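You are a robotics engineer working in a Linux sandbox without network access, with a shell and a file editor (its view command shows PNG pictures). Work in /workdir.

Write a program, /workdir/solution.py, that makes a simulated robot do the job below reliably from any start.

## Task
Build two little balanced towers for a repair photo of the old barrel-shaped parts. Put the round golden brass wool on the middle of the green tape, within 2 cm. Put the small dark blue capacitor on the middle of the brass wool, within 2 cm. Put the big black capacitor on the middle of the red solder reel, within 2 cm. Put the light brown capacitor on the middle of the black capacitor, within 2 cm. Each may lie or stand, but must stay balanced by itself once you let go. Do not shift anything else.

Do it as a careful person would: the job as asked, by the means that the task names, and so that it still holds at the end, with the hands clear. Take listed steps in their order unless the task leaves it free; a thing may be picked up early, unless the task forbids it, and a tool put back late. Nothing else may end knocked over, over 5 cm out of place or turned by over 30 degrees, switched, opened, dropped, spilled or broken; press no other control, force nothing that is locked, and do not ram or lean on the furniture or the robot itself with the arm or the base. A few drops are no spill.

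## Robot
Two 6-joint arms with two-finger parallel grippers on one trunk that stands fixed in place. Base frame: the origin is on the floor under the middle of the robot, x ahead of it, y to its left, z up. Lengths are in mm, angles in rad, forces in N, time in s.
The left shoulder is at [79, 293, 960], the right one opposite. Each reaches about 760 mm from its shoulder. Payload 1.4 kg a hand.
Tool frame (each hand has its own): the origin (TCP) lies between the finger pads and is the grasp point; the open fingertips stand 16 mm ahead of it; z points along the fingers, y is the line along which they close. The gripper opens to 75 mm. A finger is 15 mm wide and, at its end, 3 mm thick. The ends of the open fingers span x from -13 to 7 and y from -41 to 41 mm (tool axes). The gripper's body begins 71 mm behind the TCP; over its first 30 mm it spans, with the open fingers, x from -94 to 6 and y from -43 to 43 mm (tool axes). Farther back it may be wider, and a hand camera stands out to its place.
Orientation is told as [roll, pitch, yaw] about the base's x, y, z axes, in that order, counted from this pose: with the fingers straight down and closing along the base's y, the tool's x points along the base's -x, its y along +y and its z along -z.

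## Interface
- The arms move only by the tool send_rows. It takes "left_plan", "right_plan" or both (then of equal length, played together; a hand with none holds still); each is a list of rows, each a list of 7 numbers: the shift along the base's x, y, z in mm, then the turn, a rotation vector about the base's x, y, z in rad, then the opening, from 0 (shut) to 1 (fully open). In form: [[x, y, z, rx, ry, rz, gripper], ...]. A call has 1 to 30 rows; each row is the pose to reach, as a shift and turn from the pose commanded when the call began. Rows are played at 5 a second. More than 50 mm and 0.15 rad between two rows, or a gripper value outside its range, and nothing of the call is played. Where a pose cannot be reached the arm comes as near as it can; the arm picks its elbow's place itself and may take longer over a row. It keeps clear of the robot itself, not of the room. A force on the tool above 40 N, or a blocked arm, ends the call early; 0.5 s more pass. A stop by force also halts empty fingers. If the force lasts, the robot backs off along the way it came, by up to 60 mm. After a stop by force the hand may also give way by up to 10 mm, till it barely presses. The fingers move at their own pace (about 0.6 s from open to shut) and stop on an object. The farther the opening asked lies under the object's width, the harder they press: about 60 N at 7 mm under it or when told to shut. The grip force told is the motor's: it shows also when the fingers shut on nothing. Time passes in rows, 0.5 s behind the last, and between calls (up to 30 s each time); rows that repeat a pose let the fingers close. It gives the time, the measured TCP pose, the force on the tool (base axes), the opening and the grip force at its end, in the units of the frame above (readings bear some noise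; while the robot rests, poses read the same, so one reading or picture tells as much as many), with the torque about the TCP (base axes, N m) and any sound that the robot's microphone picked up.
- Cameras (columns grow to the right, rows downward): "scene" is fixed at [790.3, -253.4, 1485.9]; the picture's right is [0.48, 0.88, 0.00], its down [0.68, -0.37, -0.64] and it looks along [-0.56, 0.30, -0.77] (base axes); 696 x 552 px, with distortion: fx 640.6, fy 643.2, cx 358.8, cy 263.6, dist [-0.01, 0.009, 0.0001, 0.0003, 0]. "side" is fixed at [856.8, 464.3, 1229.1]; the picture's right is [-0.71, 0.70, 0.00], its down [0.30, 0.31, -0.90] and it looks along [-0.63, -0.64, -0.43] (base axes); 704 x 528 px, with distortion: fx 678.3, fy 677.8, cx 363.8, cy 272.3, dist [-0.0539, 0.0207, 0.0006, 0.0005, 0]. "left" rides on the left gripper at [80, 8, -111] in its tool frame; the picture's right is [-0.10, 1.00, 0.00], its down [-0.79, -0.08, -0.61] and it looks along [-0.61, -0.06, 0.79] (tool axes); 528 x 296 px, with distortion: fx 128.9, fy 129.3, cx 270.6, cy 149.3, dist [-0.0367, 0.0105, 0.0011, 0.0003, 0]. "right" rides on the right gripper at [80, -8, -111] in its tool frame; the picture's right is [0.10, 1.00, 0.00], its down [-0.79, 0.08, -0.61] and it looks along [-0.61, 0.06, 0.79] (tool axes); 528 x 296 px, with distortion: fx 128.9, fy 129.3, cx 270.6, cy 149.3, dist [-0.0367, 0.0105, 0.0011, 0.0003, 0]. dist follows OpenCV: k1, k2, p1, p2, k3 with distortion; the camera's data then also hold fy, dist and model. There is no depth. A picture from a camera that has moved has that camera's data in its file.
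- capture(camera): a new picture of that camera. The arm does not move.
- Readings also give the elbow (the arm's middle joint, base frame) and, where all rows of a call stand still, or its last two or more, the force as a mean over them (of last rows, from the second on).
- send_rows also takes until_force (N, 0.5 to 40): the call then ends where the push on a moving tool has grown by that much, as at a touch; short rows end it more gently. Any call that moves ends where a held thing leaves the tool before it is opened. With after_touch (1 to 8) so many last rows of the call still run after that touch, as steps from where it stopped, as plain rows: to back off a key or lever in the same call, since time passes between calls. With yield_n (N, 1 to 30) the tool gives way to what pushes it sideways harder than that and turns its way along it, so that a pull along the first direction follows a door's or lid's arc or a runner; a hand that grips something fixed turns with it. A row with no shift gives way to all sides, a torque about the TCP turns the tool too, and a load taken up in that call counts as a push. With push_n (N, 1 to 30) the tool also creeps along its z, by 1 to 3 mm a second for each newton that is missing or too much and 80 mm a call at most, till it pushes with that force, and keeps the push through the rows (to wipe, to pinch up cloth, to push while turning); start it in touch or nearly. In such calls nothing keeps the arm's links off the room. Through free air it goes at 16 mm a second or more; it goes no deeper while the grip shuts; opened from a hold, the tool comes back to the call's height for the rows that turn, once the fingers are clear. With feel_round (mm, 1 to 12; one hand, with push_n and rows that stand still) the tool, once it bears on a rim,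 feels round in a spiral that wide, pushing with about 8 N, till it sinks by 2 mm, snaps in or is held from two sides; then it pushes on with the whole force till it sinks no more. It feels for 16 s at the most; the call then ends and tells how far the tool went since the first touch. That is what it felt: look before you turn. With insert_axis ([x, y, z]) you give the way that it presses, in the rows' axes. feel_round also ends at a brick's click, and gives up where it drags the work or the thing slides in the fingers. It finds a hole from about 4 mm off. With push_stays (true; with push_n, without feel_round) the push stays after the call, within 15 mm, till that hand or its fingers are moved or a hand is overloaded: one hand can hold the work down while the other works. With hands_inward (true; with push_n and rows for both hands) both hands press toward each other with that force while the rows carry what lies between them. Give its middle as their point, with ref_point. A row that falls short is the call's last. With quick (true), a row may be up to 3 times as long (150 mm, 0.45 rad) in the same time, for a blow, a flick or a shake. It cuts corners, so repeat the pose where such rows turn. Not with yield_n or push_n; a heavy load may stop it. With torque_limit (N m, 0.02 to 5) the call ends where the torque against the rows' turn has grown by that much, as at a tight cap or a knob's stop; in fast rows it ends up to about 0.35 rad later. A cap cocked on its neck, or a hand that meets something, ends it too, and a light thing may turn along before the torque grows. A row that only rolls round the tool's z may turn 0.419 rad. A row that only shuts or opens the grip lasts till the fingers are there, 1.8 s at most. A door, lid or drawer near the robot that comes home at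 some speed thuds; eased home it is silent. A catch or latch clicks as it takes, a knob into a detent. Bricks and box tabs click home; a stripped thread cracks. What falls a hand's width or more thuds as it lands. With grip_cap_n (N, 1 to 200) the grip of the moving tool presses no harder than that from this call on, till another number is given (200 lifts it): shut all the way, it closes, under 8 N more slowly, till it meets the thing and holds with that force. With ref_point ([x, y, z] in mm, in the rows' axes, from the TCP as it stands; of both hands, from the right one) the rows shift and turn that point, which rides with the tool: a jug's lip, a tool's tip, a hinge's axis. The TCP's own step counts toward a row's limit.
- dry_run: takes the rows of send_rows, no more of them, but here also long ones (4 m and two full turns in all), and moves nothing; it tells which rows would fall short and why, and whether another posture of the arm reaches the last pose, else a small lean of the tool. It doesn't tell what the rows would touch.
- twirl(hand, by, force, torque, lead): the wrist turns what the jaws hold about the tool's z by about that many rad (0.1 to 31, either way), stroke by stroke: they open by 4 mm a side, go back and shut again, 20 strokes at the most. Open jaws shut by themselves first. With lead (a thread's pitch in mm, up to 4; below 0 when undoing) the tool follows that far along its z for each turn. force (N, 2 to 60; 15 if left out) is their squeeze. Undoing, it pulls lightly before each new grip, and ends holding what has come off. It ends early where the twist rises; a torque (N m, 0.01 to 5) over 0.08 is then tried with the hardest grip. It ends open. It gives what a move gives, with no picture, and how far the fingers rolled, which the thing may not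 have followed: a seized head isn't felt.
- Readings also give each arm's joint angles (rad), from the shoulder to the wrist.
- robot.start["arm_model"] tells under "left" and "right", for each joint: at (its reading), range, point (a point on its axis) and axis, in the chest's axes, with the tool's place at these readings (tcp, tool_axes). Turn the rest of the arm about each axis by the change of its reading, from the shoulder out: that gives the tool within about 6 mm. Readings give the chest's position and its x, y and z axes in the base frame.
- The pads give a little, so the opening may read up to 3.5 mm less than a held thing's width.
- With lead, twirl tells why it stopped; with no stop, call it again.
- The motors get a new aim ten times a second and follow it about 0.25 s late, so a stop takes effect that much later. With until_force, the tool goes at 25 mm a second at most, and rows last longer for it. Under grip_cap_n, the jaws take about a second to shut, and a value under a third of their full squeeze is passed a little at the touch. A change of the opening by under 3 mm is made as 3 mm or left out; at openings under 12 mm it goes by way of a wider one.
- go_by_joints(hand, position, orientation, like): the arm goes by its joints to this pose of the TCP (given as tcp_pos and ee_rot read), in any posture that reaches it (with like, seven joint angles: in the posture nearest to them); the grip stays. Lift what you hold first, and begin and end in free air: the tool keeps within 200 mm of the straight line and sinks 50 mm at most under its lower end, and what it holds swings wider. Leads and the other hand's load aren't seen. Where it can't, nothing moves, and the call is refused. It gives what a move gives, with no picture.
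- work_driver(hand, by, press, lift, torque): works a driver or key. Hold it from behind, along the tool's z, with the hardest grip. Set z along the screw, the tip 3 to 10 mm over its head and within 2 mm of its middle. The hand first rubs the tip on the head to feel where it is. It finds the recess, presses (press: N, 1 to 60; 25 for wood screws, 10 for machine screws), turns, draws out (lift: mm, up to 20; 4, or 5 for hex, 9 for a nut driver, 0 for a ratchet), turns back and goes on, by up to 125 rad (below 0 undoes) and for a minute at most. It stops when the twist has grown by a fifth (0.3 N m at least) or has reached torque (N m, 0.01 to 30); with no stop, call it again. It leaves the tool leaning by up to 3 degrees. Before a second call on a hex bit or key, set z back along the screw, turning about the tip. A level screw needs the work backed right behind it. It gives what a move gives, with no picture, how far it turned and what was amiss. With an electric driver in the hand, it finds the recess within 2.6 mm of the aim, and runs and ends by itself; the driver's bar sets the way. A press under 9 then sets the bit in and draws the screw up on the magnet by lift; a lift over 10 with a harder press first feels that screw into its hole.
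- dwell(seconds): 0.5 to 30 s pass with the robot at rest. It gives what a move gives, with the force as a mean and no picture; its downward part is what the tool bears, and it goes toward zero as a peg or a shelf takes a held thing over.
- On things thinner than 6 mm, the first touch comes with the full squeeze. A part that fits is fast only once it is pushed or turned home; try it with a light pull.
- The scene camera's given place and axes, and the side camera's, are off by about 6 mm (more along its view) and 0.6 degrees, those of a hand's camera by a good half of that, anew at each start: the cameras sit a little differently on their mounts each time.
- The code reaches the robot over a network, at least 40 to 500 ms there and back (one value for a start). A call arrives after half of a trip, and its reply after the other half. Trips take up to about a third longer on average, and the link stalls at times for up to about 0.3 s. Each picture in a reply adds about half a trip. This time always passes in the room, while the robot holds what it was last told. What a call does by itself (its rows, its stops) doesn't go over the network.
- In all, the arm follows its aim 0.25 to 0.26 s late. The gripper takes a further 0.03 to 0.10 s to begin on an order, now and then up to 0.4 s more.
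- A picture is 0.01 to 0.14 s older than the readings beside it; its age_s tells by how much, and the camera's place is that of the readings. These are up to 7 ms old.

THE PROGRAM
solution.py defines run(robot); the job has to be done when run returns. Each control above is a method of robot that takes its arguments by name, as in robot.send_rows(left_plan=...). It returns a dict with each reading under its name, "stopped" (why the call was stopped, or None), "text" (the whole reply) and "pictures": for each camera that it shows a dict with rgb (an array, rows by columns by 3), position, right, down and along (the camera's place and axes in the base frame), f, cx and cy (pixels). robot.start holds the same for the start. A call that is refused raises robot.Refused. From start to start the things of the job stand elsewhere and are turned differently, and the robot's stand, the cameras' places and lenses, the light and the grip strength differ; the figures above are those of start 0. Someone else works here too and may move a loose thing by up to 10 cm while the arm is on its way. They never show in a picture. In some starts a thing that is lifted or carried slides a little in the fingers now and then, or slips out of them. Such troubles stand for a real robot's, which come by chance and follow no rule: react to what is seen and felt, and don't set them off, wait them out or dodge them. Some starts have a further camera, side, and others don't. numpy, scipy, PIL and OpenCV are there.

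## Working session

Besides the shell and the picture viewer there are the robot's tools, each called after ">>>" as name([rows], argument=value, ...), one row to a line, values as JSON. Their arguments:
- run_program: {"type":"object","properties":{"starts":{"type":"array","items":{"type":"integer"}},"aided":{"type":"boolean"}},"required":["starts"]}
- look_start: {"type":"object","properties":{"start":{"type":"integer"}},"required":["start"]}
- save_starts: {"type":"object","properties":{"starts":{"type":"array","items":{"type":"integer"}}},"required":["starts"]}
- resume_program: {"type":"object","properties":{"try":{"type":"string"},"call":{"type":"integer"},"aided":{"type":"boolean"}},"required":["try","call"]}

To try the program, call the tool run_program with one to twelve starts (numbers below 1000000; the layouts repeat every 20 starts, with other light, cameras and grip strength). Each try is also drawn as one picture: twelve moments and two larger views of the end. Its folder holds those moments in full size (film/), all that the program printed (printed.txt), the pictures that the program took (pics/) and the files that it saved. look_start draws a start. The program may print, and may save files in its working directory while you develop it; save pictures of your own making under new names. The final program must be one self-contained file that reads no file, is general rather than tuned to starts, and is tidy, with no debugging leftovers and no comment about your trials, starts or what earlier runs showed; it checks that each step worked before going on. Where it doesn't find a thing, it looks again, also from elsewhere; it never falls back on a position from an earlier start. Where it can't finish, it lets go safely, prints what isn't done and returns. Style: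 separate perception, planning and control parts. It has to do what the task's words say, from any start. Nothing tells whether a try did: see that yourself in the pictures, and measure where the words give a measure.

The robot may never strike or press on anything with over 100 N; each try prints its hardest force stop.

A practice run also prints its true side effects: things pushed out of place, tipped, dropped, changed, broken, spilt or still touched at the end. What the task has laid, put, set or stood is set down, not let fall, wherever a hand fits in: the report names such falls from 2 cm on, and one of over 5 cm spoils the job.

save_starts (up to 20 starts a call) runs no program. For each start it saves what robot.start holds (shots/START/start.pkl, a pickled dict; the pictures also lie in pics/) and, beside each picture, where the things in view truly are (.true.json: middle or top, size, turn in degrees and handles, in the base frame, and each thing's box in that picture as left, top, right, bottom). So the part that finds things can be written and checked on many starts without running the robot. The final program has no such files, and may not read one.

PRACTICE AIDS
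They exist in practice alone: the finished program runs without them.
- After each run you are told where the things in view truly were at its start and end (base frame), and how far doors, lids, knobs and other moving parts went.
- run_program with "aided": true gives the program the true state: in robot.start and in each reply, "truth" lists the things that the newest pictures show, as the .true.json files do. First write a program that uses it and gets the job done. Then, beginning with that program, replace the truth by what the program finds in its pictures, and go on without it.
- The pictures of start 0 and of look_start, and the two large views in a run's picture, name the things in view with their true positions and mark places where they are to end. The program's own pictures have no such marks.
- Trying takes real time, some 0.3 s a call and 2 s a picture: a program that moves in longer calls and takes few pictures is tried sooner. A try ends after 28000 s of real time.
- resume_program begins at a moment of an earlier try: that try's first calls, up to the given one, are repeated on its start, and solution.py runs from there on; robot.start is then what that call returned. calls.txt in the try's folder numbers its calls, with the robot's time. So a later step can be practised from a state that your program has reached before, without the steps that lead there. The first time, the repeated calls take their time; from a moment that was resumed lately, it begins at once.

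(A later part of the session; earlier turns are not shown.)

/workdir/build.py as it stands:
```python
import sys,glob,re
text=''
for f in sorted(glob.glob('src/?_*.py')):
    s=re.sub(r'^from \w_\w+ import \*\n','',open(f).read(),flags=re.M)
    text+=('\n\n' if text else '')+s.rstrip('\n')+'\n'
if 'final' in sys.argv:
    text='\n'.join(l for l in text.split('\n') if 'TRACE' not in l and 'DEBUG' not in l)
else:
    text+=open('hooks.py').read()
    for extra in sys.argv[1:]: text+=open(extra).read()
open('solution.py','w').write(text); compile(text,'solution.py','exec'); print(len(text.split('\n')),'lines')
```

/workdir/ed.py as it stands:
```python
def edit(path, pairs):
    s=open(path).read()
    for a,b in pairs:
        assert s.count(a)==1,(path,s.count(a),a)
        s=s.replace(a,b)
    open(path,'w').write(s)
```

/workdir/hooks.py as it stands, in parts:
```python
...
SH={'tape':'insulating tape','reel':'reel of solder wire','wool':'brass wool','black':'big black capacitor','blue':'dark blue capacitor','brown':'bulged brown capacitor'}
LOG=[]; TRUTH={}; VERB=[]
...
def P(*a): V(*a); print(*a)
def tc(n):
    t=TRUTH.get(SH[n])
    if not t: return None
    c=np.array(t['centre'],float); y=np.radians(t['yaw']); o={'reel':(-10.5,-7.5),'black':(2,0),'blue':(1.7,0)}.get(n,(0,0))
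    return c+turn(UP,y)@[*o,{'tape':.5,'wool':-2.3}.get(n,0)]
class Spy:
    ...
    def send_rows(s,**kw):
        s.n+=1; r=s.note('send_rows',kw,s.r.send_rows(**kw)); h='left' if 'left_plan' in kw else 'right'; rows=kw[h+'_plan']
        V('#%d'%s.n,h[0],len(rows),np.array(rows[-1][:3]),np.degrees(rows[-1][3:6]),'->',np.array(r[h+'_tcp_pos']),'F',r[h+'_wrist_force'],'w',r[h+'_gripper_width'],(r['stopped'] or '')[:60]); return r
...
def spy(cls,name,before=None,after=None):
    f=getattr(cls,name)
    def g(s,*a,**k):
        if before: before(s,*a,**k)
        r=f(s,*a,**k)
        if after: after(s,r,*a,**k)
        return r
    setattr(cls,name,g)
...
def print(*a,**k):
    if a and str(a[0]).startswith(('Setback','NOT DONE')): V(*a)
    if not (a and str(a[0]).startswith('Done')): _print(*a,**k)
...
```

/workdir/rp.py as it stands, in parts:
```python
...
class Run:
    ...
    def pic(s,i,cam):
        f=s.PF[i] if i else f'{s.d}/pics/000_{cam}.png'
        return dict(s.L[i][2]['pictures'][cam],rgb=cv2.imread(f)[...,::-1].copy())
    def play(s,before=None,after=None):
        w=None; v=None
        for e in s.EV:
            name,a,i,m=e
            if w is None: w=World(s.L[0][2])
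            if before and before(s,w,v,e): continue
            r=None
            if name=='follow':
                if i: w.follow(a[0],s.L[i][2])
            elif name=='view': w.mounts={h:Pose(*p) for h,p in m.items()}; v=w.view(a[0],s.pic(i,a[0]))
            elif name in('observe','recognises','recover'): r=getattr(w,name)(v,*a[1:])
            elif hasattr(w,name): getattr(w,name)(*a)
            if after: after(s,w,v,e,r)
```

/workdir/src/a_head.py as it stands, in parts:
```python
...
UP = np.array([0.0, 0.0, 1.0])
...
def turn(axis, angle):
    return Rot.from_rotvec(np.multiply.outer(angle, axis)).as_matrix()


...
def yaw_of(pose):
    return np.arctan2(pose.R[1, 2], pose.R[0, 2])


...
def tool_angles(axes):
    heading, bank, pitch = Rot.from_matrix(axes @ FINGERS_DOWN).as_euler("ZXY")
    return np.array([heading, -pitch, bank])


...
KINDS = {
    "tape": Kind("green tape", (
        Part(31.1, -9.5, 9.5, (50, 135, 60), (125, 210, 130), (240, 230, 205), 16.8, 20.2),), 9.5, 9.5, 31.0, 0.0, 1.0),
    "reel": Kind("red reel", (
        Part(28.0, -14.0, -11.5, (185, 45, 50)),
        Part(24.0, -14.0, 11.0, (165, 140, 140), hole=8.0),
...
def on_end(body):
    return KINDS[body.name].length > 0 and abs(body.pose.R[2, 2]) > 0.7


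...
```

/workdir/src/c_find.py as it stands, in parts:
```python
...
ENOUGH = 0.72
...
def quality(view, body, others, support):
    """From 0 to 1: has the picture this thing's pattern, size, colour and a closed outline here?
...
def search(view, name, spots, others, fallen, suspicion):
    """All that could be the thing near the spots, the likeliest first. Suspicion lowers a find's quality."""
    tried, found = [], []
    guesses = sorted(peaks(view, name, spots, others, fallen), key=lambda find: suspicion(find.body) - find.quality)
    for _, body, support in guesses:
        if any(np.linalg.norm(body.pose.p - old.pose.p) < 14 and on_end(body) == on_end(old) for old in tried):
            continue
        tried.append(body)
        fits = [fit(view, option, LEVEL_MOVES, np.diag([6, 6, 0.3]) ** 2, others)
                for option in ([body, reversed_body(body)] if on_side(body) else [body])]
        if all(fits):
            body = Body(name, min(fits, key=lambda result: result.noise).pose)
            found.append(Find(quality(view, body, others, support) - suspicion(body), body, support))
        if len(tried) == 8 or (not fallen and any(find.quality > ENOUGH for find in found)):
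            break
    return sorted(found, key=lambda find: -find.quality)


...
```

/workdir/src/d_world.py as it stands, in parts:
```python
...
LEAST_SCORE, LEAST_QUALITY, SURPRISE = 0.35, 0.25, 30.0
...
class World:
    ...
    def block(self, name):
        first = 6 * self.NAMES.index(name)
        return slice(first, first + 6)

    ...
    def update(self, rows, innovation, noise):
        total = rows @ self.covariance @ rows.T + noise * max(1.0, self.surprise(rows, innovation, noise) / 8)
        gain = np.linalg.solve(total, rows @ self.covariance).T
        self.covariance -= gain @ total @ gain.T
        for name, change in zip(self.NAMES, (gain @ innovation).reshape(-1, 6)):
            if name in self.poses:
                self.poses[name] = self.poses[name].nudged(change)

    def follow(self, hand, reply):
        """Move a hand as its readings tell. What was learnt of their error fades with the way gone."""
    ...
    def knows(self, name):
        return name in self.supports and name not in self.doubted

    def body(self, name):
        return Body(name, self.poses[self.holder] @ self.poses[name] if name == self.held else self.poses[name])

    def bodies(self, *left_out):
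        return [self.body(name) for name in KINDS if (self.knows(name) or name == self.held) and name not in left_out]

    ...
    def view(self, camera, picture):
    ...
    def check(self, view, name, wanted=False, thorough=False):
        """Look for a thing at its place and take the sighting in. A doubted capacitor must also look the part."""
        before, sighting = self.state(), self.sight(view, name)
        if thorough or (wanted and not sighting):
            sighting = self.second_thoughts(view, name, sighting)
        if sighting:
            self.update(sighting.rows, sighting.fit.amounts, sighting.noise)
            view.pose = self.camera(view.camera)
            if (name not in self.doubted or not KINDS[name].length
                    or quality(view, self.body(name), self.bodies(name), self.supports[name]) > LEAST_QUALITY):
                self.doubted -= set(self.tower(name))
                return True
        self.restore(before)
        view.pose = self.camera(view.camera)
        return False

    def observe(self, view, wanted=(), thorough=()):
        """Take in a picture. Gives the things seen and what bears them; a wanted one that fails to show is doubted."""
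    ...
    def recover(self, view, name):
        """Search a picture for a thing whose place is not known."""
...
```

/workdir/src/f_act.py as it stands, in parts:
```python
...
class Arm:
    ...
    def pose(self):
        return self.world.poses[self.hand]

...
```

```bash
cd /workdir && python3 - <<'E'
from ed import edit
edit('src/c_find.py',[
('''    for _, body, support in guesses:
        if any(np.linalg.norm(body.pose.p - old.pose.p) < 14 and on_end(body) == on_end(old) for old in tried):
            continue
        tried.append(body)
''','''    for _, body, support in guesses:
        rivals = [old for old, under in tried if under == support]
        if len(rivals) == (3 if support else 7) or any(
                np.linalg.norm(body.pose.p - old.pose.p) < 14 and on_end(body) == on_end(old) for old in rivals):
            continue
        tried.append((body, support))
'''),
('if len(tried) == 8 or (not fallen and any(find.quality > ENOUGH for find in found)):','if not fallen and any(find.quality > ENOUGH for find in found):')])
E
cat > x_drop.py <<'E'

# fault injection: things slip once while carried, some from higher up and tilted
SLIPPED=set(); INJ={}
_send=Spy.send_rows
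def _slip_send(s,**kw):
    h='left' if 'left_plan' in kw else 'right'; rows=kw[h+'_plan']; n=INJ.get('load')
    if n and n not in SLIPPED and len(rows)>=3 and np.hypot(*rows[-1][:2])>25:
        SLIPPED.add(n); rng=np.random.default_rng(int(abs(s.start['left_tcp_pos'][0])*10)+len(SLIPPED))
        if rng.random()<PDROP and n!='wool':
            k=int(rng.integers(2,len(rows)+1)); rows=[list(r) for r in rows[:k]]
            s.r.send_rows(**{h+'_plan':rows})
            y=INJ['arm'].pose.R[:,1]*0.12*rng.choice([1,1,-1])
            s.r.send_rows(**{h+'_plan':[[0,0,4*i,*(y*i),0] for i in range(1,6)]})
            r=dict(_send(s,**{h+'_plan':[[0]*6+[.6]]*3+[[0]*7]*4})); r['stopped']='slip'; P('INJECT slip',n,np.array(r[h+'_tcp_pos']),'call',len(LOG)); return r
    return _send(s,**kw)
PDROP=0.7
Spy.send_rows=_slip_send
spy(Arm,'follow',before=lambda s,p:INJ.update(load=s.load,arm=s),after=lambda s,r,p:INJ.clear())
spy(Job,'clear_up',before=lambda s:INJ.clear())
spy(Job,'survey',after=lambda s,r:P('  after survey',{n:(s.world.supports.get(n),s.world.knows(n),str(tc(n)),TRUTH[SH[n]]['tilt'],'err %.0f'%np.linalg.norm(s.world.poses[n].p-tc(n))) for n in KINDS if n in s.world.poses and tc(n) is not None and (not s.world.knows(n) or np.linalg.norm(s.world.poses[n].p-tc(n))>14)}) if not all(map(s.world.knows,KINDS)) or any(tc(n) is not None and np.linalg.norm(s.world.poses[n].p-tc(n))>16 for n in KINDS) else 0)
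E
python3 build.py
```

```text
1681 lines
```

>>> run_program(starts=[20,22,25,26], aided=true)

```text
start 20: the program ran to its end; ended at 274 s after 151 calls; force stops 0; side effects: none; picture: runs/016_start20/film.png
truly, at the start (base frame, mm): brass wool middle [407.0, -119.0, 794.0], turned -109.0 degrees; insulating tape middle [498.0, -146.0, 789.0], turned 173.0 degrees; dark blue capacitor middle [461.0, 140.0, 788.0], turned 165.0 degrees; big black capacitor middle [396.0, 77.0, 791.0], turned 25.0 degrees; reel of solder wire middle [510.0, -25.0, 794.0], turned 8.0 degrees; bulged brown capacitor middle [514.0, 119.0, 789.0], turned 108.0 degrees; white penlight cell middle [648.0, 18.0, 787.0], turned -138.0 degrees; green penlight cell middle [640.0, 80.0, 787.0], turned -66.0 degrees; green timing board middle [680.0, -160.0, 785.0], turned -90.0 degrees; cement resistor middle [650.0, -270.0, 784.0], turned -20.0 degrees; pliers middle [647.0, 261.0, 788.0], turned -106.0 degrees
truly, at the end (base frame, mm): brass wool middle [495.0, -150.0, 813.0], turned -120.0 degrees; insulating tape middle [498.0, -146.0, 789.0], turned 173.0 degrees; dark blue capacitor middle [497.0, -150.0, 836.0], turned 128.0 degrees; big black capacitor middle [499.0, -30.0, 819.0], turned -41.0 degrees; reel of solder wire middle [510.0, -24.0, 794.0], turned 8.0 degrees; bulged brown capacitor middle [498.0, -29.0, 839.0], turned 139.0 degrees; dusting brush middle [637.0, 490.0, 788.0], turned -89.0 degrees
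truly, parts that move: test socket switch turns from -12 (shut) to 12 (open) degrees: 12 at the start, 12 to 12 on the way, 12 at the end; soldering station switch turns from -12 (shut) to 12 (open) degrees: -12 at the start, -12 to -12 on the way, -12 at the end; desk fan speed dial turns from 0 (shut) to 120 (open) degrees: 0 at the start, 0 to 0 on the way, 0 at the end; flux remover spray trigger turns from 0 (shut) to 20 (open) degrees: -0 at the start, -0 to -0 on the way, -0 at the end
Setback: the dark blue capacitor does not lie as it did.
   recover blue scene False
   recover blue side True [463.8 142.  788.4] None roll -45 true [459.4 140.4 788. ]

start 22: the program ran to its end; ended at 211 s after 138 calls; force stops 0; side effects: none; picture: runs/016_start22/film.png
truly, at the start (base frame, mm): brass wool middle [446.0, -199.0, 794.0], turned -176.0 degrees; insulating tape middle [560.0, -183.0, 789.0], turned -94.0 degrees; dark blue capacitor middle [540.0, 80.0, 788.0], turned 51.0 degrees; big black capacitor middle [512.0, 147.0, 791.0], turned 12.0 degrees; reel of solder wire middle [590.0, 166.0, 794.0], turned 173.0 degrees; bulged brown capacitor middle [417.0, 167.0, 789.0], turned 169.0 degrees; test socket switch middle [420.0, -750.0, 690.0], turned to 12.0 degrees (shut -12.0, open 12.0)
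truly, at the end (base frame, mm): brass wool middle [559.0, -185.0, 813.0], turned -176.0 degrees; insulating tape middle [560.0, -183.0, 789.0], turned -94.0 degrees; dark blue capacitor middle [557.0, -186.0, 836.0], turned 10.0 degrees; big black capacitor middle [600.0, 170.0, 819.0], turned -9.0 degrees; reel of solder wire middle [590.0, 166.0, 794.0], turned 173.0 degrees; bulged brown capacitor middle [596.0, 172.0, 839.0], turned 171.0 degrees
truly, parts that move: test socket switch turns from -12 (shut) to 12 (open) degrees: 12 at the start, 12 to 12 on the way, 12 at the end; soldering station switch turns from -12 (shut) to 12 (open) degrees: -12 at the start, -12 to -12 on the way, -12 at the end; temperature dial turns from -120 (shut) to 120 (open) degrees: -120 at the start, -120 to -120 on the way, -120 at the end; desk fan speed dial turns from 0 (shut) to 120 (open) degrees: 0 at the start, 0 to 0 on the way, 0 at the end

start 25: the program ran to its end; ended at 221 s after 134 calls; force stops 0; side effects: none; picture: runs/016_start25/film.png
truly, at the start (base frame, mm): brass wool middle [335.0, -189.0, 794.0], turned 133.0 degrees; insulating tape middle [487.0, -28.0, 789.0], turned -77.0 degrees; dark blue capacitor middle [395.0, 72.0, 788.0], turned -67.0 degrees; big black capacitor middle [388.0, 187.0, 791.0], turned -60.0 degrees; reel of solder wire middle [468.0, 72.0, 794.0], turned -83.0 degrees; bulged brown capacitor middle [310.0, -32.0, 789.0], turned 80.0 degrees; pliers middle [597.0, 261.0, 788.0], turned -106.0 degrees; green penlight cell middle [590.0, 80.0, 787.0], turned -66.0 degrees; white penlight cell middle [598.0, 18.0, 787.0], turned -138.0 degrees; green timing board middle [630.0, -160.0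, 785.0], turned -90.0 degrees; cement resistor middle [600.0, -270.0, 784.0], turned -20.0 degrees; flux brush middle [685.0, 250.0, 788.0], turned -77.0 degrees; dusting brush middle [587.0, 490.0, 788.0], turned -89.0 degrees; cross screwdriver middle [675.0, 35.0, 795.0], turned -107.0 degrees
truly, at the end (base frame, mm): brass wool middle [484.0, -29.0, 813.0], turned 141.0 degrees; insulating tape middle [487.0, -28.0, 789.0], turned -77.0 degrees; dark blue capacitor middle [484.0, -29.0, 836.0], turned -40.0 degrees; big black capacitor middle [459.0, 82.0, 819.0], turned -30.0 degrees; reel of solder wire middle [468.0, 72.0, 794.0], turned -83.0 degrees; bulged brown capacitor middle [454.0, 86.0, 839.0], turned 150.0 degrees; dusting brush middle [587.0, 490.0, 788.0], turned -89.0 degrees; pliers middle [597.0, 261.0, 788.0], turned -106.0 degrees; sponge middle [560.0, 690.0, 796.0]; cement resistor middle [600.0, -270.0, 784.0], turned -20.0 degrees; spare cord plug middle [475.0, -754.0, 787.0], turned -90.0 degrees
truly, parts that move: desk fan speed dial turns from 0 (shut) to 120 (open) degrees: 0 at the start, 0 to 0 on the way, 0 at the end; desk fan vanes turns from 0 (shut) to 180 (open) degrees: 0 at the start, 0 to 0 on the way, 0 at the end

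start 26: the program ran to its end; ended at 266 s after 146 calls; force stops 0; side effects: none; picture: runs/016_start26/film.png
truly, at the start (base frame, mm): brass wool middle [505.0, -189.0, 794.0], turned 87.0 degrees; insulating tape middle [598.0, -92.0, 789.0], turned -90.0 degrees; dark blue capacitor middle [512.0, -26.0, 788.0], turned -79.0 degrees; big black capacitor middle [570.0, 98.0, 791.0], turned 166.0 degrees; reel of solder wire middle [573.0, -1.0, 794.0], turned -93.0 degrees; bulged brown capacitor middle [502.0, -91.0, 789.0], turned -146.0 degrees; cement resistor middle [700.0, -320.0, 784.0], turned -20.0 degrees; green timing board middle [730.0, -210.0, 785.0], turned -90.0 degrees; white penlight cell middle [698.0, -32.0, 787.0], turned -138.0 degrees
truly, at the end (base frame, mm): brass wool middle [601.0, -92.0, 813.0], turned 97.0 degrees; insulating tape middle [598.0, -92.0, 789.0], turned -90.0 degrees; dark blue capacitor middle [605.0, -93.0, 836.0], turned -161.0 degrees; big black capacitor middle [568.0, 10.0, 819.0], turned -170.0 degrees; reel of solder wire middle [573.0, -2.0, 794.0], turned -93.0 degrees; bulged brown capacitor middle [565.0, 7.0, 839.0], turned -169.0 degrees
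truly, parts that move: desk fan speed dial turns from 0 (shut) to 120 (open) degrees: 0 at the start, 0 to 0 on the way, 0 at the end; flux remover spray trigger turns from 0 (shut) to 20 (open) degrees: -0 at the start, -0 to -0 on the way, -0 at the end; desk fan vanes turns from 0 (shut) to 180 (open) degrees: 0 at the start, 0 to 0 on the way, 0 at the end
```

```bash
cd /workdir && grep -n -E "quality|search|Setback|PLAN" runs/016_start20/verb.txt | sed -n '30,75p' | cut -c1-200; cat > t_rel2.sh <<'E'
#!/bin/bash
for d in runs/$1_*; do echo "== $d"; grep -E "^(Setback|NOT DONE|   let go|   laid|   grasp)" $d/verb.txt | sed -E 's/held.*//; s/ +/ /g' | awk '/grasp/{g=$0;next} /let go/{l=$0;next} /laid/{sub(/.*true/,"->",$0); print l,$0,"|",g; next} {print}' | sed 's/let go //; s/ known True//; s/grasp off//' | cut -c1-170; done
E
chmod +x t_rel2.sh; ./t_rel2.sh 016
```

```text
39:      quality black None 0.80 [0.85, 0.06, -0.02, -0.32, 0.0, 2.6]
41:      quality blue None 0.79 [0.81, -0.05, -0.11, 0.21, 0.0, 4.69]
42:   search blue [(0.79, '[462.5 138.8 786.6]', None, '')]
44:      quality blue None 0.73 [0.75, -0.11, -0.03, 0.16, 0.0, 6.86]
59:PLAN wool tape ('right', 'cost 0.0 lean 15 head 30', 'tape') call 6
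168:PLAN blue wool ('left', 'cost 2.1 lean 40 head -19', 'wool') call 41
181:      quality blue None 0.21 [0.9, -0.64, -0.0, -1.06, 1.16, 3.82]
182:Setback: the dark blue capacitor does not lie as it did.
192:      quality blue brown -0.00 [-0.0, 0.09, 0.0, 0.0, 0.0, 0.94]
193:      quality blue black -0.00 [-0.0, 0.67, 0.0, 0.0, 0.0, 1.27]
194:      quality blue None 0.09 [0.63, 0.01, 0.13, -0.99, 0.0, 0.59]
195:      quality blue reel -0.00 [-0.0, 0.23, 0.0, 0.0, 0.0, 0.98]
196:      quality blue reel 0.00 [0.0, 0.23, 0.0, 0.0, 0.0, 0.78]
197:      quality blue black -0.00 [-0.0, 0.32, 0.0, 0.0, 0.0, 0.78]
198:      quality blue reel -0.00 [-0.0, 0.42, 0.0, 0.0, 0.0, 1.13]
199:      quality blue brown -0.00 [-0.0, 0.32, 0.0, 0.0, 0.0, 0.83]
200:      quality blue brown 0.00 [0.0, 0.67, 0.0, 0.0, 0.0, 0.69]
201:      quality blue None -0.00 [-0.0, 0.29, 0.12, -1.01, 0.0, 0.81]
202:      quality blue black 0.00 [0.01, -0.55, 0.0, 0.0, 0.0, 1.05]
203:      quality blue None 0.00 
204:      quality blue None 0.00 
205:      quality blue None 0.00 
206:      quality blue None 0.01 [0.02, 0.11, 0.13, -1.06, 0.0, 2.35]
207:      quality blue None 0.00 
208:      quality blue tape -0.00 [-0.0, 0.19, 0.0, 0.0, 0.0, 1.05]
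209:      quality blue tape 0.02 [0.05, 0.17, 0.0, 0.0, 0.0, 0.82]
210:      quality blue tape -0.00 [-0.0, 0.28, 0.0, 0.0, 0.0, 1.07]
211:      quality blue wool 0.03 [0.1, 0.22, 0.0, 0.0, 0.0, 0.89]
212:      quality blue wool 0.00 [0.0, 0.21, 0.0, 0.0, 0.0, 0.84]
213:      quality blue wool 0.01 [0.05, 0.16, 0.0, 0.0, 0.0, 0.7]
214:   search blue [(0.09, '[457.8 126.  788.1]', None, ''), (0.01, '[407.2  85.  792.4]', None, 'END'), (0.0, '[513.8 116.9 810.4]', 'brown', 'END'), (-0.0, '[520.3  99.2 806.1]', 'brown', '')]
223:      quality blue brown 0.00 [0.0, 0.13, 0.0, 0.0, 0.0, 0.88]
224:      quality blue None 0.00 [0.01, 0.29, 0.04, -1.12, 0.0, 2.22]
225:      quality blue None 0.39 [0.83, 0.16, 0.1, -1.21, 0.0, 2.66]
226:      quality blue reel -0.00 [-0.0, 0.24, 0.0, 0.0, 0.0, 1.05]
227:      quality blue black 0.00 [0.0, 0.39, 0.0, 0.0, 0.0, 1.34]
228:      quality blue None -0.00 [-0.0, 0.04, 0.05, -1.14, 0.0, 0.81]
229:      quality blue brown -0.00 [-0.0, 1.07, 0.0, 0.0, 0.0, 0.84]
230:      quality blue reel -0.00 [-0.0, 1.11, 0.0, 0.0, 0.0, 1.49]
231:      quality blue reel -0.00 [-0.0, 0.69, 0.0, 0.0, 0.0, 0.82]
232:      quality blue None -0.00 [-0.0, -0.13, 0.11, -1.01, 0.0, 1.12]
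233:      quality blue None 0.77 [0.84, -0.39, 0.1, 0.11, 0.0, 4.91]
234:      quality blue None 0.02 [0.08, 0.02, 0.27, -0.79, 0.0, 1.06]
235:      quality blue None 0.59 [0.74, -0.1, 0.12, -0.65, 0.0, 2.9]
236:      quality blue black -0.00 [-0.0, 0.91, 0.0, 0.0, 0.0, 0.72]
237:      quality blue wool 0.01 [0.04, 0.93, 0.0, 0.0, 0.0, 1.04]
== runs/016_start20
 wool est [-3.7 -0.8 -2.9] true [-4.4 -0.6 -0.3] tilt 0  -> [-4.4 -0.5 -0.3] tilt 0 roll -53 |   [ 4.5 -0.6 1.6] borne -2.9
Setback: the dark blue capacitor does not lie as it did.
 blue est [ 1. 1.3 -1. ] true [-0.4 1.6 0.3] tilt 0  -> [-0.4 1.6 0.3] tilt 0 roll -0 |   [ 1.1 -0.4 0.9] borne 0.2
 black est [-1.8 -1. -0.7] true [-1.8 1.9 0. ] tilt 0  -> [-1.8 1.9 -0. ] tilt 0 roll 0 |   [-0.2 0.8 -1.4] borne 0.2
 brown est [ 0.6 -1. -0.6] true [-3.4 0.2 0. ] tilt 0  -> [-3.4 0.2 0. ] tilt 0 roll -0 |   [-1.2 -2. 1.6] borne 0.4
== runs/016_start22
 wool est [-2.3 -0.6 1.4] true [-1.3 -1.8 -0.3] tilt 0  -> [-1.3 -1.8 -0.3] tilt 0 roll -9 |   [ 0.6 -0.6 -1. ] borne -1.5
 blue est [-2. -0.2 -2.1] true [-0.5 -0.6 0.3] tilt 0  -> [-0.5 -0.6 0.3] tilt 0 roll 0 known False |   [ 3.6 -1.5 3.1] borne 0.2
 black est [ 0.2 0.4 -2.2] true [ 0.1 -2.5 -0. ] tilt 0  -> [ 0.1 -2.5 -0. ] tilt 0 roll 0 |   [ 1.5 -1.3 0.1] borne 0.5
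 brown est [ 0.4 0.7 -1.8] true [-6.3 1.3 0. ] tilt 0  -> [-6.3 1.3 -0. ] tilt 0 roll -0 |   [ 0.2 -0.5 0.5] borne 0.2
== runs/016_start25
 wool est [-2.7 1. -1.5] true [-3.1 0.7 -0.3] tilt 0  -> [-3.1 0.6 -0.3] tilt 0 roll 180 known False |   [ 2.9 -0.8 2.3] borne -2.1
 blue est [-1.1 -0.5 -2.6] true [ 1.7 -0. 0.3] tilt 0  -> [ 1.7 -0. 0.3] tilt 0 roll 0 |   [2.6 2.1 0.6] borne 0.2
 black est [-2. 0.9 0.8] true [1.5 0.3 0. ] tilt 0  -> [1.5 0.3 0. ] tilt 0 roll 0 |   [1.4 1.9 0.3] borne 0.1
 brown est [-2.3 1. -2.9] true [-8.3 1. -0. ] tilt 0  -> [-8.3 0.9 0. ] tilt 0 roll 0 |   [ 2.9 1.4 -1.5] borne 0.2
== runs/016_start26
 wool est [-2.1 0.4 -0.1] true [ 2.8 -1. -0.3] tilt 0  -> [ 2.8 -1. -0.3] tilt 0 roll -7 |   [-0.5 0.1 -1.3] borne -1.8
 blue est [ 0.2 -0.9 0.9] true [ 1.7 -2.3 0.3] tilt 0  -> [ 1.7 -2.3 0.3] tilt 0 roll 0 known False |   [-0.3 -1.8 -0.1] borne 0.2
 black est [0.2 2.7 0.3] true [ 0.1 0.8 -0. ] tilt 0  -> [0.1 0.8 0. ] tilt 0 roll -0 |   [ 2.7 -0.2 1.3] borne 0.1
 brown est [ 0.4 -0.9 -0.5] true [-1.5 -2.4 -0. ] tilt 0  -> [-1.5 -2.4 -0. ] tilt 0 roll 0 known False |   [ 0.5 -0.2 0.3] borne 0.3
```

```bash
cd /workdir && python3 - <<'E'
from ed import edit
edit('src/c_find.py',[
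('''        rivals = [old for old, under in tried if under == support]
        if len(rivals) == (3 if support else 7) or any(
                np.linalg.norm(body.pose.p - old.pose.p) < 14 and on_end(body) == on_end(old) for old in rivals):
            continue
''','''        rivals = [old for old, under in tried if under == support]
        if len(rivals) == (4 if support else most) or any(
                np.linalg.norm(body.pose.p - old.pose.p) < apart and on_end(body) == on_end(old) for old in rivals):
            continue
'''),
('''    tried, found = [], []
''','''    tried, found, (most, apart) = [], [], (16, 4) if fallen else (7, 14)
''')])
edit('src/d_world.py',[
('''            if (name not in self.doubted or not KINDS[name].length
                    or quality(view, self.body(name), self.bodies(name), self.supports[name]) > LEAST_QUALITY):
''','''            support = self.supports[name]
            least = LEAST_QUALITY if support else 0.6 * LEAST_QUALITY
            if (name not in self.doubted or not KINDS[name].length
                    or quality(view, self.body(name), self.bodies(name), support) > least):
''')])
E
OMP_NUM_THREADS=1 timeout 570 python3 t_fall.py runs/016_start20 44:blue 2>&1 | cut -c1-200; grep -E "capture scene" runs/016_start20/verb.txt | head -4;  grep -h "laid brown" runs/01[345]*/verb.txt | cut -c1-80;  grep -h "let go brown" runs/01[345]*/verb.txt | cut -c1-110
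```

```text
#5 capture scene
#40 capture scene
#45 capture scene
#80 capture scene
   laid brown est [-0.1 -0.4  0.2] true [ 3.2 -2.   0. ] tilt 0 roll 0 known Fal
   laid brown est [-2.9  0.2  0.1] true [-4.6  1.2  0. ] tilt 0 roll 0 known Tru
   laid brown est [-1.3 -0.1  0.2] true [ 1.1 -0.5  0. ] tilt 0 roll -0 known Tr
   laid brown est [-0.7  0.1  0.4] true [-0.1 -1.2  0. ] tilt 0 roll -0 known Tr
   laid brown est [-1.5  1.1  0.5] true [1.7 0.9 0. ] tilt 0 roll 0 known True
   laid brown est [-1.8  0.8  0.3] true [-2.3  1.   0. ] tilt 0 roll -0 known Tr
   laid brown est [-5.2 -0.1  0.4] true [-2.  -0.7  0. ] tilt 0 roll 0 known Tru
   laid brown est [-3.4  1.5  0.3] true [-6.8  1.4 -0. ] tilt 0 roll 0 known Tru
   laid brown est [-1.8  0.   0.4] true [ 1.1 -0.3  0. ] tilt 0 roll 0 known Tru
   laid brown est [-1.9  1.   0.7] true [0.7 0.6 0. ] tilt 0 roll -0 known True
   laid brown est [2.8 1.3 0.5] true [ 0.7  1.5 -0. ] tilt 0 roll 0 known True
   laid brown est [1.6 0.1 0.4] true [-21.8  43.6 -42. ] tilt 90 roll 0 known Fa
   laid brown est [ 1.8 -0.6  0.2] true [ 1.1 -0.5 -0. ] tilt 0 roll -0 known Tr
   laid brown est [-5.1  0.4  0.3] true [-4.2  0.4  0. ] tilt 0 roll 0 known Tru
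   laid brown est [-3.7  0.6  0.5] true [-0.  0.  0.] tilt 0 roll -0 known True
   let go brown est [-0.1 -0.4 -6.8] true [ 3.2 -2.   0. ] tilt 0 held [-2.5  0.  13. ] call 132
   let go brown est [-1.9 -0.3 -2. ] true [-4.6  1.2 -0. ] tilt 0 held [-1.5  0.  10.1] call 130
   let go brown est [-1.8 -1.6  4.2] true [ 1.1 -0.5  0. ] tilt 0 held [-0.5  0.  10.7] call 123
   let go brown est [-2.1  0.3  1.3] true [-0.1 -1.2  0. ] tilt 0 held [-2.5  0.  10.3] call 123
   let go brown est [-1.8 -0.4  2.7] true [1.7 0.9 0. ] tilt 0 held [-4.8  0.   9.7] call 123
   let go brown est [-1.1  0.6  0.2] true [-2.3  1.   0. ] tilt 0 held [-1.2  0.   9.3] call 130
   let go brown est [-5.4  0.2 -1.7] true [-2.  -0.7  0. ] tilt 0 held [-0.8  0.   9.5] call 140
   let go brown est [-3.8  1.1 -4.6] true [-6.8  1.4  0. ] tilt 0 held [-0.3  0.  11.7] call 127
   let go brown est [-2.4 -0.3 -1.8] true [ 1.1 -0.3  0. ] tilt 0 held [0.1 0.  9.7] call 123
   let go brown est [-3.3  1.  -2. ] true [ 0.7  0.6 -0. ] tilt 0 held [-2.1  0.  10.4] call 129
   let go brown est [0.6 1.1 2.1] true [0.7 1.5 0. ] tilt 0 held [-4.2  0.   9.3] call 144
   let go brown  held [-1.6 -0.  11.6] call 324
   let go brown est [1.6 0.1 4.4] true [-2.5 11.4 -4. ] tilt 45 held [ 2.3  0.  10.8] call 370
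   let go brown  held [-1.8  0.   9.8] call 174
   let go brown est [ 0.5 -1.8 -1.6] true [ 1.1 -0.5  0. ] tilt 0 held [-0.5  0.  10.6] call 207
   let go brown  held [-0.1  0.  10.5] call 186
   let go brown est [-1.3 -0.7 -0.8] true [-4.2  0.4  0. ] tilt 0 held [-3.8  0.  10.5] call 217
   let go brown  held [-2.7 -0.   9.4] call 185
   let go brown est [0.  0.1 0.1] true [-0.  0. -0.] tilt 0 held [-6.1  0.  12. ] call 216
```

```bash
cd /workdir && cat > t_drift.py <<'E'
import sys,copy
from rp import *
OUT=[]
def clone(w):
    u=copy.copy(w); u.poses=dict(w.poses); u.covariance=w.covariance.copy(); u.supports=dict(w.supports); u.doubted=set(w.doubted); u.readings=dict(w.readings); u.widths=dict(w.widths); return u
def tail(R,w,k,opt):
    p=w.poses['black']; A=turn(UP,yaw_of(p)); b=w.block('black'); root=block_diag(A,A)*np.array([opt[0],opt[1],0,0,0,opt[2]]); w.covariance[b,b]+=root@root.T
    for name,a,i,m in R.EV[k+1:]:
        if name=='follow': w.follow(a[0],R.L[i][2])
        elif name=='view': v=w.view(a[0],R.pic(i,a[0]))
        elif name=='observe': w.observe(v,*a[1:])
        elif name=='let_go':
            if a[0]!='black': return None
            T=R.T[i]; H=turn(UP,tool_angles(w.poses[w.holder].R)[0])
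            return ((w.body('brown').pose.p-w.poses['black'].p)-(tc(T,'brown')-tc(T,'black')))@H
for d in sys.argv[2:]:
    R=Run(d)
    def before(R,w,v,e):
        if e[0]=='recognises':
            w.observe(v,[e[1][1]],[e[1][1]]); return True
        if e[0]=='recover' and e[2]>0:
            if not w.knows(e[1][1]): w.recover(v,e[1][1])
            return True
        if e[0]=='loosen': return True
    def after(R,w,v,e,r):
        if e[0]=='take' and e[1][1]=='brown':
            k=[j for j,x in enumerate(R.EV) if x is e][0]
            res=[tail(R,clone(w),k,o) for o in ((0,0,0),(3,3,.08),(0,3,.08),(0,1,.03))]
            if res[0] is not None: OUT.append(np.array(res)); print(d[5:],*res,flush=True)
    try: R.play(before,after)
    except Exception as x: print(d,repr(x))
pickle.dump(OUT,open(sys.argv[1],'wb'))
E
export OMP_NUM_THREADS=1; (timeout 570 python3 t_drift.py f1.pkl runs/013_* runs/014_start2 runs/014_start19 runs/016_start20 > o1.txt 2>&1 &) ; timeout 570 python3 t_drift.py f2.pkl runs/014_start1[4-8] runs/016_start2[256] > o2.txt 2>&1; cat o1.txt o2.txt
```

```text
013_start10 [-3.4  1.6 -6.6] [-2.9  1.7 -6.8] [-3.4  1.6 -6.7] [-3.3  1.6 -6.7]
013_start11 [ 2.5 -1.4 -1.8] [ 2.8 -1.4 -1.7] [ 2.7 -1.4 -1.7] [ 2.7 -1.5 -1.9]
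013_start12 [-3.  -1.1  4.2] [-1.  -1.3  2.2] [-2.8 -1.3  3.7] [-2.8 -1.2  3.7]
013_start13 [-2.   1.4  1.3] [ 1.6  1.1 -0.4] [-1.6  1.4  1.1] [-1.7  1.4  1.2]
014_start2 [-0.1 -0.4  2.1] [ 2.8 -0.6 -0.1] [ 0.2 -0.5  1.9] [ 0.1 -0.5  2. ]
014_start19 [-4.   0.5 -2. ] [-2.5  0.4 -3.1] [-4.1  0.5 -1.6] [-4.1  0.5 -1.8]
016_start20 [ 5.  -1.3 -0.9] [ 4.5 -1.2 -0.7] [ 4.8 -1.2 -0.9] [ 4.8 -1.2 -1. ]
014_start14 [-3.2 -1.3  2.5] [-2.2 -1.2  2.1] [-3.5 -1.1  2.9] [-3.6 -1.2  3. ]
014_start15 [ 0.9 -0.5  0. ] [ 1.2 -0.5 -0.3] [ 1.1 -0.6 -0.2] [ 1.  -0.6 -0.1]
014_start16 [-3.5  0.9 -1.7] [-2.5  0.8 -2.4] [-3.6  0.9 -1.5] [-3.6  0.9 -1.5]
014_start17 [ 3.3 -0.4 -4.9] [ 4.5 -0.4 -5.5] [ 3.1 -0.3 -4.6] [ 3.  -0.3 -4.7]
014_start18 [-4.1 -0.7  0.6] [-2.3 -0.3 -2.7] [-3.5 -0.7 -0.6] [-3.8 -0.6 -0.8]
016_start22 [ 6.1 -0.6 -1.6] [ 6.5 -0.6 -1.8] [ 6.  -0.5 -1.5] [ 6.  -0.5 -1.5]
016_start25 [ 5.1 -0.  -2.2] [ 5.2 -0.1 -2.5] [ 5.3 -0.1 -2.2] [ 5.4 -0.1 -2.4]
016_start26 [ 2.7  1.4 -0.9] [ 3.   1.5 -0.8] [ 2.8  1.5 -0.9] [ 2.6  1.4 -0.7]
```

```bash
cd /workdir && OMP_NUM_THREADS=1 timeout 570 python3 t_fall.py runs/016_start20 45:blue 2>&1 | cut -c1-200; python3 build.py x_drop.py
```

```text
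45 scene blue [461.0, 140.0, 788.0] 0
    blue 36.2s [(0.78, '[461. 141. 786.]', None, ''), (0.78, '[461. 141. 786.]', None, ''), (0.74, '[460. 141. 786.]', None, '')]
   -> True [461.58 142.79 786.11] False
1703 lines
```

>>> run_program(starts=[27,28,29], aided=true)

```text
start 27: the program ran to its end; ended at 384 s after 202 calls; force stops 0; side effects: none; picture: runs/017_start27/film.png
truly, at the start (base frame, mm): brass wool middle [444.0, -186.0, 794.0], turned -20.0 degrees; insulating tape middle [539.0, -57.0, 789.0], turned -84.0 degrees; dark blue capacitor middle [567.0, -129.0, 788.0], turned -99.0 degrees; big black capacitor middle [504.0, 24.0, 791.0], turned 106.0 degrees; reel of solder wire middle [582.0, 58.0, 794.0], turned -2.0 degrees; bulged brown capacitor middle [448.0, -114.0, 789.0], turned -62.0 degrees
truly, at the end (base frame, mm): brass wool middle [540.0, -57.0, 813.0], turned 6.0 degrees; insulating tape middle [541.0, -57.0, 789.0], turned -83.0 degrees; dark blue capacitor middle [541.0, -59.0, 836.0], turned -150.0 degrees; big black capacitor middle [573.0, 50.0, 819.0], turned 149.0 degrees; reel of solder wire middle [582.0, 58.0, 794.0], turned -2.0 degrees; bulged brown capacitor middle [569.0, 53.0, 839.0], turned -32.0 degrees
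truly, parts that move: desk fan speed dial turns from 0 (shut) to 120 (open) degrees: 0 at the start, 0 to 0 on the way, 0 at the end; soldering station switch turns from -12 (shut) to 12 (open) degrees: -12 at the start, -12 to -12 on the way, -12 at the end; temperature dial turns from -120 (shut) to 120 (open) degrees: -120 at the start, -120 to -120 on the way, -120 at the end; flux remover spray trigger turns from 0 (shut) to 20 (open) degrees: -0 at the start, -0 to -0 on the way, -0 at the end; desk fan vanes turns from 0 (shut) to 180 (open) degrees: 0 at the start, 0 to 0 on the way, 0 at the end
Setback: the brass wool has been moved.
   recover wool scene True [ 466.8 -235.2  804.6] None roll 175 true [ 471.  -239.   791.7]
INJECT slip black [513.7  32.2 856.1] call 100
   let go black  held [-2.7  0.   7.1] call 100
Setback: the big black capacitor slipped out of the fingers.
INJECT slip brown [483.8 -74.4 885.9] call 162
   let go brown  held [-2.3  0.  10.1] call 162
Setback: the light brown capacitor slipped out of the fingers.

start 28: the program ran to its end; ended at 281 s after 171 calls; force stops 0; side effects: none; picture: runs/017_start28/film.png
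truly, at the start (base frame, mm): brass wool middle [425.0, -102.0, 794.0], turned -144.0 degrees; insulating tape middle [462.0, -202.0, 789.0], turned -23.0 degrees; dark blue capacitor middle [507.0, 75.0, 788.0], turned -28.0 degrees; big black capacitor middle [489.0, 152.0, 791.0], turned -112.0 degrees; reel of solder wire middle [540.0, -26.0, 794.0], turned -102.0 degrees; bulged brown capacitor middle [426.0, -38.0, 789.0], turned -8.0 degrees; white penlight cell middle [648.0, -32.0, 787.0], turned -138.0 degrees; green penlight cell middle [640.0, 30.0, 787.0], turned -66.0 degrees; pliers middle [647.0, 211.0, 788.0], turned -106.0 degrees; green timing board middle [680.0, -210.0, 785.0], turned -90.0 degrees; cement resistor middle [650.0, -320.0, 784.0], turned -20.0 degrees
truly, at the end (base frame, mm): brass wool middle [461.0, -202.0, 813.0], turned -147.0 degrees; insulating tape middle [462.0, -202.0, 789.0], turned -23.0 degrees; dark blue capacitor middle [455.0, -205.0, 836.0], turned 11.0 degrees; big black capacitor middle [535.0, -17.0, 819.0], turned 150.0 degrees; reel of solder wire middle [540.0, -27.0, 794.0], turned -102.0 degrees; bulged brown capacitor middle [535.0, -16.0, 839.0], turned -30.0 degrees; cement resistor middle [650.0, -320.0, 784.0], turned -20.0 degrees
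truly, parts that move: desk fan speed dial turns from 0 (shut) to 120 (open) degrees: 0 at the start, 0 to 0 on the way, 0 at the end; soldering station switch turns from -12 (shut) to 12 (open) degrees: -12 at the start, -12 to -12 on the way, -12 at the end; desk fan vanes turns from 0 (shut) to 180 (open) degrees: 0 at the start, 0 to 0 on the way, 0 at the end
  after survey {'tape': (None, True, '[ 462.  -202.   789.5]', 0, 'err 17'), 'reel': (None, True, '[534.8 -14.2 794. ]', 0, 'err 18'), 'wool': (None, True, '[ 425.  -102.   791.7]', 0, 'err 17'), 'brown': (None, True, '[426. -38. 789.]', 0, 'err 17'), 'blue': (None, True, '[508.5  74.2 788. ]', 0, 'err 14')}
   recover wool right False
Setback: the brass wool does not show where it was.
   recover wool scene True [ 513.9 -112.3  797.6] None roll 42 true [ 516.  -114.   791.7]
INJECT slip blue [486.5 -74.3 900.5] call 62
   let go blue  held [-2.2  0.  13.8] call 62
Setback: the dark blue capacitor slipped out of the fingers.
   recover blue scene True [525.3 -88.3 793.3] None roll 0 true [527.3 -91.1 788. ]

start 29: the program ran to its end; ended at 237 s after 159 calls; force stops 0; side effects: none; picture: runs/017_start29/film.png
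truly, at the start (base frame, mm): brass wool middle [469.0, -185.0, 794.0], turned -54.0 degrees; insulating tape middle [513.0, -61.0, 789.0], turned -92.0 degrees; dark blue capacitor middle [489.0, 126.0, 788.0], turned 136.0 degrees; big black capacitor middle [465.0, 180.0, 791.0], turned 5.0 degrees; reel of solder wire middle [541.0, 49.0, 794.0], turned -69.0 degrees; bulged brown capacitor middle [379.0, 159.0, 789.0], turned -84.0 degrees; green penlight cell middle [640.0, 80.0, 787.0], turned -66.0 degrees; white penlight cell middle [648.0, 18.0, 787.0], turned -138.0 degrees; pliers middle [647.0, 261.0, 788.0], turned -106.0 degrees
truly, at the end (base frame, mm): brass wool middle [513.0, -60.0, 813.0], turned -39.0 degrees; insulating tape middle [513.0, -61.0, 789.0], turned -92.0 degrees; dark blue capacitor middle [514.0, -62.0, 836.0], turned 139.0 degrees; big black capacitor middle [527.0, 59.0, 819.0], turned -31.0 degrees; reel of solder wire middle [541.0, 49.0, 794.0], turned -69.0 degrees; bulged brown capacitor middle [523.0, 60.0, 839.0], turned -30.0 degrees; dusting brush middle [637.0, 490.0, 788.0], turned -89.0 degrees
truly, parts that move: test socket switch turns from -12 (shut) to 12 (open) degrees: 12 at the start, 12 to 12 on the way, 12 at the end; soldering station switch turns from -12 (shut) to 12 (open) degrees: -12 at the start, -12 to -12 on the way, -12 at the end; desk fan speed dial turns from 0 (shut) to 120 (open) degrees: 0 at the start, 0 to 0 on the way, 0 at the end; desk fan vanes turns from 0 (shut) to 180 (open) degrees: 0 at the start, 0 to 0 on the way, 0 at the end
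  after survey {'tape': (None, True, '[513.  -61.  789.5]', 0, 'err 14'), 'reel': (None, True, '[530.2  56.1 794. ]', 0, 'err 17'), 'brown': (None, True, '[379. 159. 789.]', 0, 'err 22'), 'black': (None, True, '[467.  180.2 791. ]', 0, 'err 19'), 'blue': (None, True, '[487.8 127.2 788. ]', 0, 'err 20')}
INJECT slip blue [498.6   5.4 887.8] call 55
   let go blue  held [-4.3  0.  13.5] call 55
Setback: the dark blue capacitor slipped out of the fingers.
```

```bash
cd /workdir && for d in runs/01[67]_*; do echo $d $(grep SURVEY $d/verb.txt | sed 's/.*bench //' | tr '\n' ' ') $(grep SURVEY $d/verb.txt | head -1 | cut -c8-40); done; sed -n 1,62p runs/017_start29/verb.txt | grep -v -E "quality|search" | cut -c1-150; ./t_rel2.sh 017
```

```text
runs/016_start20 778.3 780.6 780.4 780.7 780.3 780.6 {'tape': '[ 2.8 -1.4 -1.7]', 'ree
runs/016_start22 780.9 781.3 785.1 785.1 784.9 {'tape': '[ 6.7 -11.9 0.9]', '
runs/016_start25 780.1 780.1 780.9 780.2 780.0 {'tape': '[ 7.5 -4.8 0.1]', 'ree
runs/016_start26 782.9 784.8 784.1 783.3 783.8 {'tape': '[-4.5 -1.9 2.9]', 'ree
runs/017_start27 779.8 792.6 788.7 788.7 787.2 786.2 785.8 785.1 {'tape': '[ 2.8 12.6 -0.2]', 'ree
runs/017_start28 780.4 785.6 785.6 785.3 785.6 784.8 784.7 {'tape': '[ -2.8 -16.8 0.4]', '
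runs/017_start29 776.7 778.4 778.5 779.4 779.5 779.5 {'tape': '[10.1 -9.2 -3.3]', 'ree
      tape  sc 0.91 sur  0.2 nz  8.8 [ 0.1  0.  13.6] [-0.7 -0.4] sd [0.  0.  1.1]
   recover tape scene True [523.1 -74.3 788.7] None roll -124 true [513.  -61.  789.5]
      reel  sc 0.74 sur  0.3 nz 20.7 [-0.  -0.2 20.8] [ 0.3 -0.2] sd [0.1 0.1 5.3]
   recover reel scene True [541.4  41.3 792.4] None roll 119 true [530.2  56.1 794. ]
      wool  sc 0.81 sur  0.3 nz 30.9 [ 0.4 -0.5 23.1] [-7.8 -1.1] sd [ 0.4  0.4 18.3]
   recover wool scene True [ 479.2 -193.3  790.4] None roll -98 true [ 469.  -185.   791.7]
      brown sc 0.83 sur  0.3 nz 10.9 [ 0.2 -0.2 25.7] [0.4 0.8 2.6] sd [0.2 0.2 9.2]
   recover brown scene True [393.6 140.9 787.2] None roll 0 true [379. 159. 789.]
      black sc 0.80 sur  1.1 nz 15.3 [-0.6 -0.1  9.9] [-2.6  2.2  6.6] sd [0.3 0.2 5.9]
   recover black scene True [477.3 161.2 788.9] None roll 0 true [467.  180.2 791. ]
      blue  sc 0.89 sur  0.1 nz 13.6 [ 0.1 -0.1  9.9] [1.6 1.3 0.5] sd [0.2 0.2 6.4]
   recover blue scene True [500.5 109.6 785.9] None roll 0 true [487.8 127.2 788. ]
#1 l 9 [-27.9 294.  -11.5] [ 0.1  0.1 34.4] -> [270.2 446.4 997.9] F [6.1, 4.1, 3.1] w 75.0 
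#2 capture left
#3 r 13 [   1.3 -395.7   32.4] [ -0.    0.3 -34.5] -> [ 272.3 -444.7  999.8] F [3.5, -1.7, 1.4] w 75.0 
#4 capture right
#5 capture scene
      tape  sc 0.91 sur  0.1 nz  9.1 [-0.  -0.   7.4] [-0.6 -0.4] sd [0.  0.  1.2]
      reel  sc 0.75 sur  0.3 nz 20.8 [ 0.1 -0.  19.9] [ 0.6 -0.1] sd [0.1 0.1 4.8]
      wool  sc 0.82 sur  0.3 nz 30.5 [ 0.  -0.1 33.3] [-7.  -1.2] sd [ 0.4  0.5 16.6]
      brown sc 0.83 sur  0.6 nz 13.6 [-0.  -0.  36.4] [-0.3  3.5  0.6] sd [ 0.2  0.2 14.9]
      black sc 0.80 sur  1.0 nz 14.2 [ 0.3 -0.3 24.4] [ 2.2 -0.1  5.2] sd [0.3 0.3 9.1]
      blue  sc 0.88 sur  0.2 nz 14.3 [ 0.2  0.  -8.4] [0.4 1.8 1.2] sd [0.3 0.2 7.8]
   seen ['black', 'blue', 'brown', 'reel', 'tape', 'wool'] 
SURVEY {'tape': '[10.1 -9.2 -3.3]', 'reel': '[ 11.1 -12.1  -3.3]', 'wool': '[10.  -6.5 -3. ]', 'brown': '[ 14.2 -15.8  -3.3]', 'black': '[ 10.1 -16.3 
  after survey {'tape': (None, True, '[513.  -61.  789.5]', 0, 'err 14'), 'reel': (None, True, '[530.2  56.1 794. ]', 0, 'err 17'), 'brown': (None, Tr
PLAN wool tape ('right', 'cost 0.1 lean 20 head 10', 'tape') call 6
#6 r 11 [ 181.4  248.7 -143.6] [ -4.1 -20.3  44.1] -> [ 451.8 -195.6  858.4] F [-4.9, -0.6, 1.2] w 71.0 
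#7 capture right
== runs/017_start27
Setback: the brass wool has been moved.
 wool est [-1.2 -0.2 -1.8] true [-1.9 -1.2 -0.3] tilt 0  -> [-1.9 -1.2 -0.3] tilt 0 roll -61 |   [ 0.9 -0.5 1.4] borne -1.2
 blue est [ 2.3 -0.8 0.9] true [-1.3 -1.3 0.3] tilt 0  -> [-1.3 -1.3 0.3] tilt 0 roll 0 |   [-0.1 2.6 1.1] borne 0.4
Setback: the big black capacitor slipped out of the fingers.
 black est [1.6 0.2 0.3] true [-0. 0.2 -0. ] tilt 0  -> [-0. 0.2 0. ] tilt 0 roll -0 |   [1.2 0. 1.3] borne 0.1
Setback: the light brown capacitor slipped out of the fingers.
 brown est [-1.3 0.5 -1.7] true [-3. 0.4 0. ] tilt 0  -> [-3. 0.4 0. ] tilt 0 roll -0 |   [ 0.6 0.4 -0.4] borne 0.3
== runs/017_start28
Setback: the brass wool does not show where it was.
 wool est [-3.9 -0.4 -2.6] true [-1. 0.2 -0.3] tilt 0  -> [-1. 0.2 -0.3] tilt 0 roll -59 |   [ 0.1 0. -0.4] borne -0.2
Setback: the dark blue capacitor slipped out of the fingers.
 blue est [-4.8 -0.2 0.8] true [-4.7 -1.9 0.3] tilt 0  -> [-4.7 -1.9 0.3] tilt 0 roll -0 |   [0.8 1.5 2.3] borne 0.1
 black est [-0.5 1.1 -0.5] true [-1.5 -0.6 0. ] tilt 0  -> [-1.5 -0.6 -0. ] tilt 0 roll -0 |   [-2.1 -1. 0.8] borne 0.3
 brown est [ 1.1 1. -3.3] true [1.5 0.9 0. ] tilt 0  -> [1.5 0.9 0. ] tilt 0 roll 0 |   [-0.1 0.6 1.8] borne 0.3
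== runs/017_start29
 wool est [-3.1 0.2 -1.1] true [ 0.5 0.9 -0.3] tilt 0  -> [ 0.5 0.9 -0.3] tilt 0 roll 175 |   [2.7 0.3 3.5] borne -3.1
Setback: the dark blue capacitor slipped out of the fingers.
 blue est [-2.3 0.2 1.5] true [ 0.4 -0.9 0.3] tilt 0  -> [ 0.4 -0.9 0.3] tilt 0 roll -0 |   [0.2 0.1 1.5] borne 0.3
 black est [-5.3 -0.2 0.1] true [-3.1 0.3 -0. ] tilt 0  -> [-3.1 0.3 0. ] tilt 0 roll 0 |   [ 1. -0.9 -0.6] borne 0.3
 brown est [-3.2 -0.3 -0.8] true [-6. -1. -0.] tilt 0  -> [-6. -1. 0.] tilt 0 roll 0 |   [ 1.4 0.6 -0.1] borne 0.2
```

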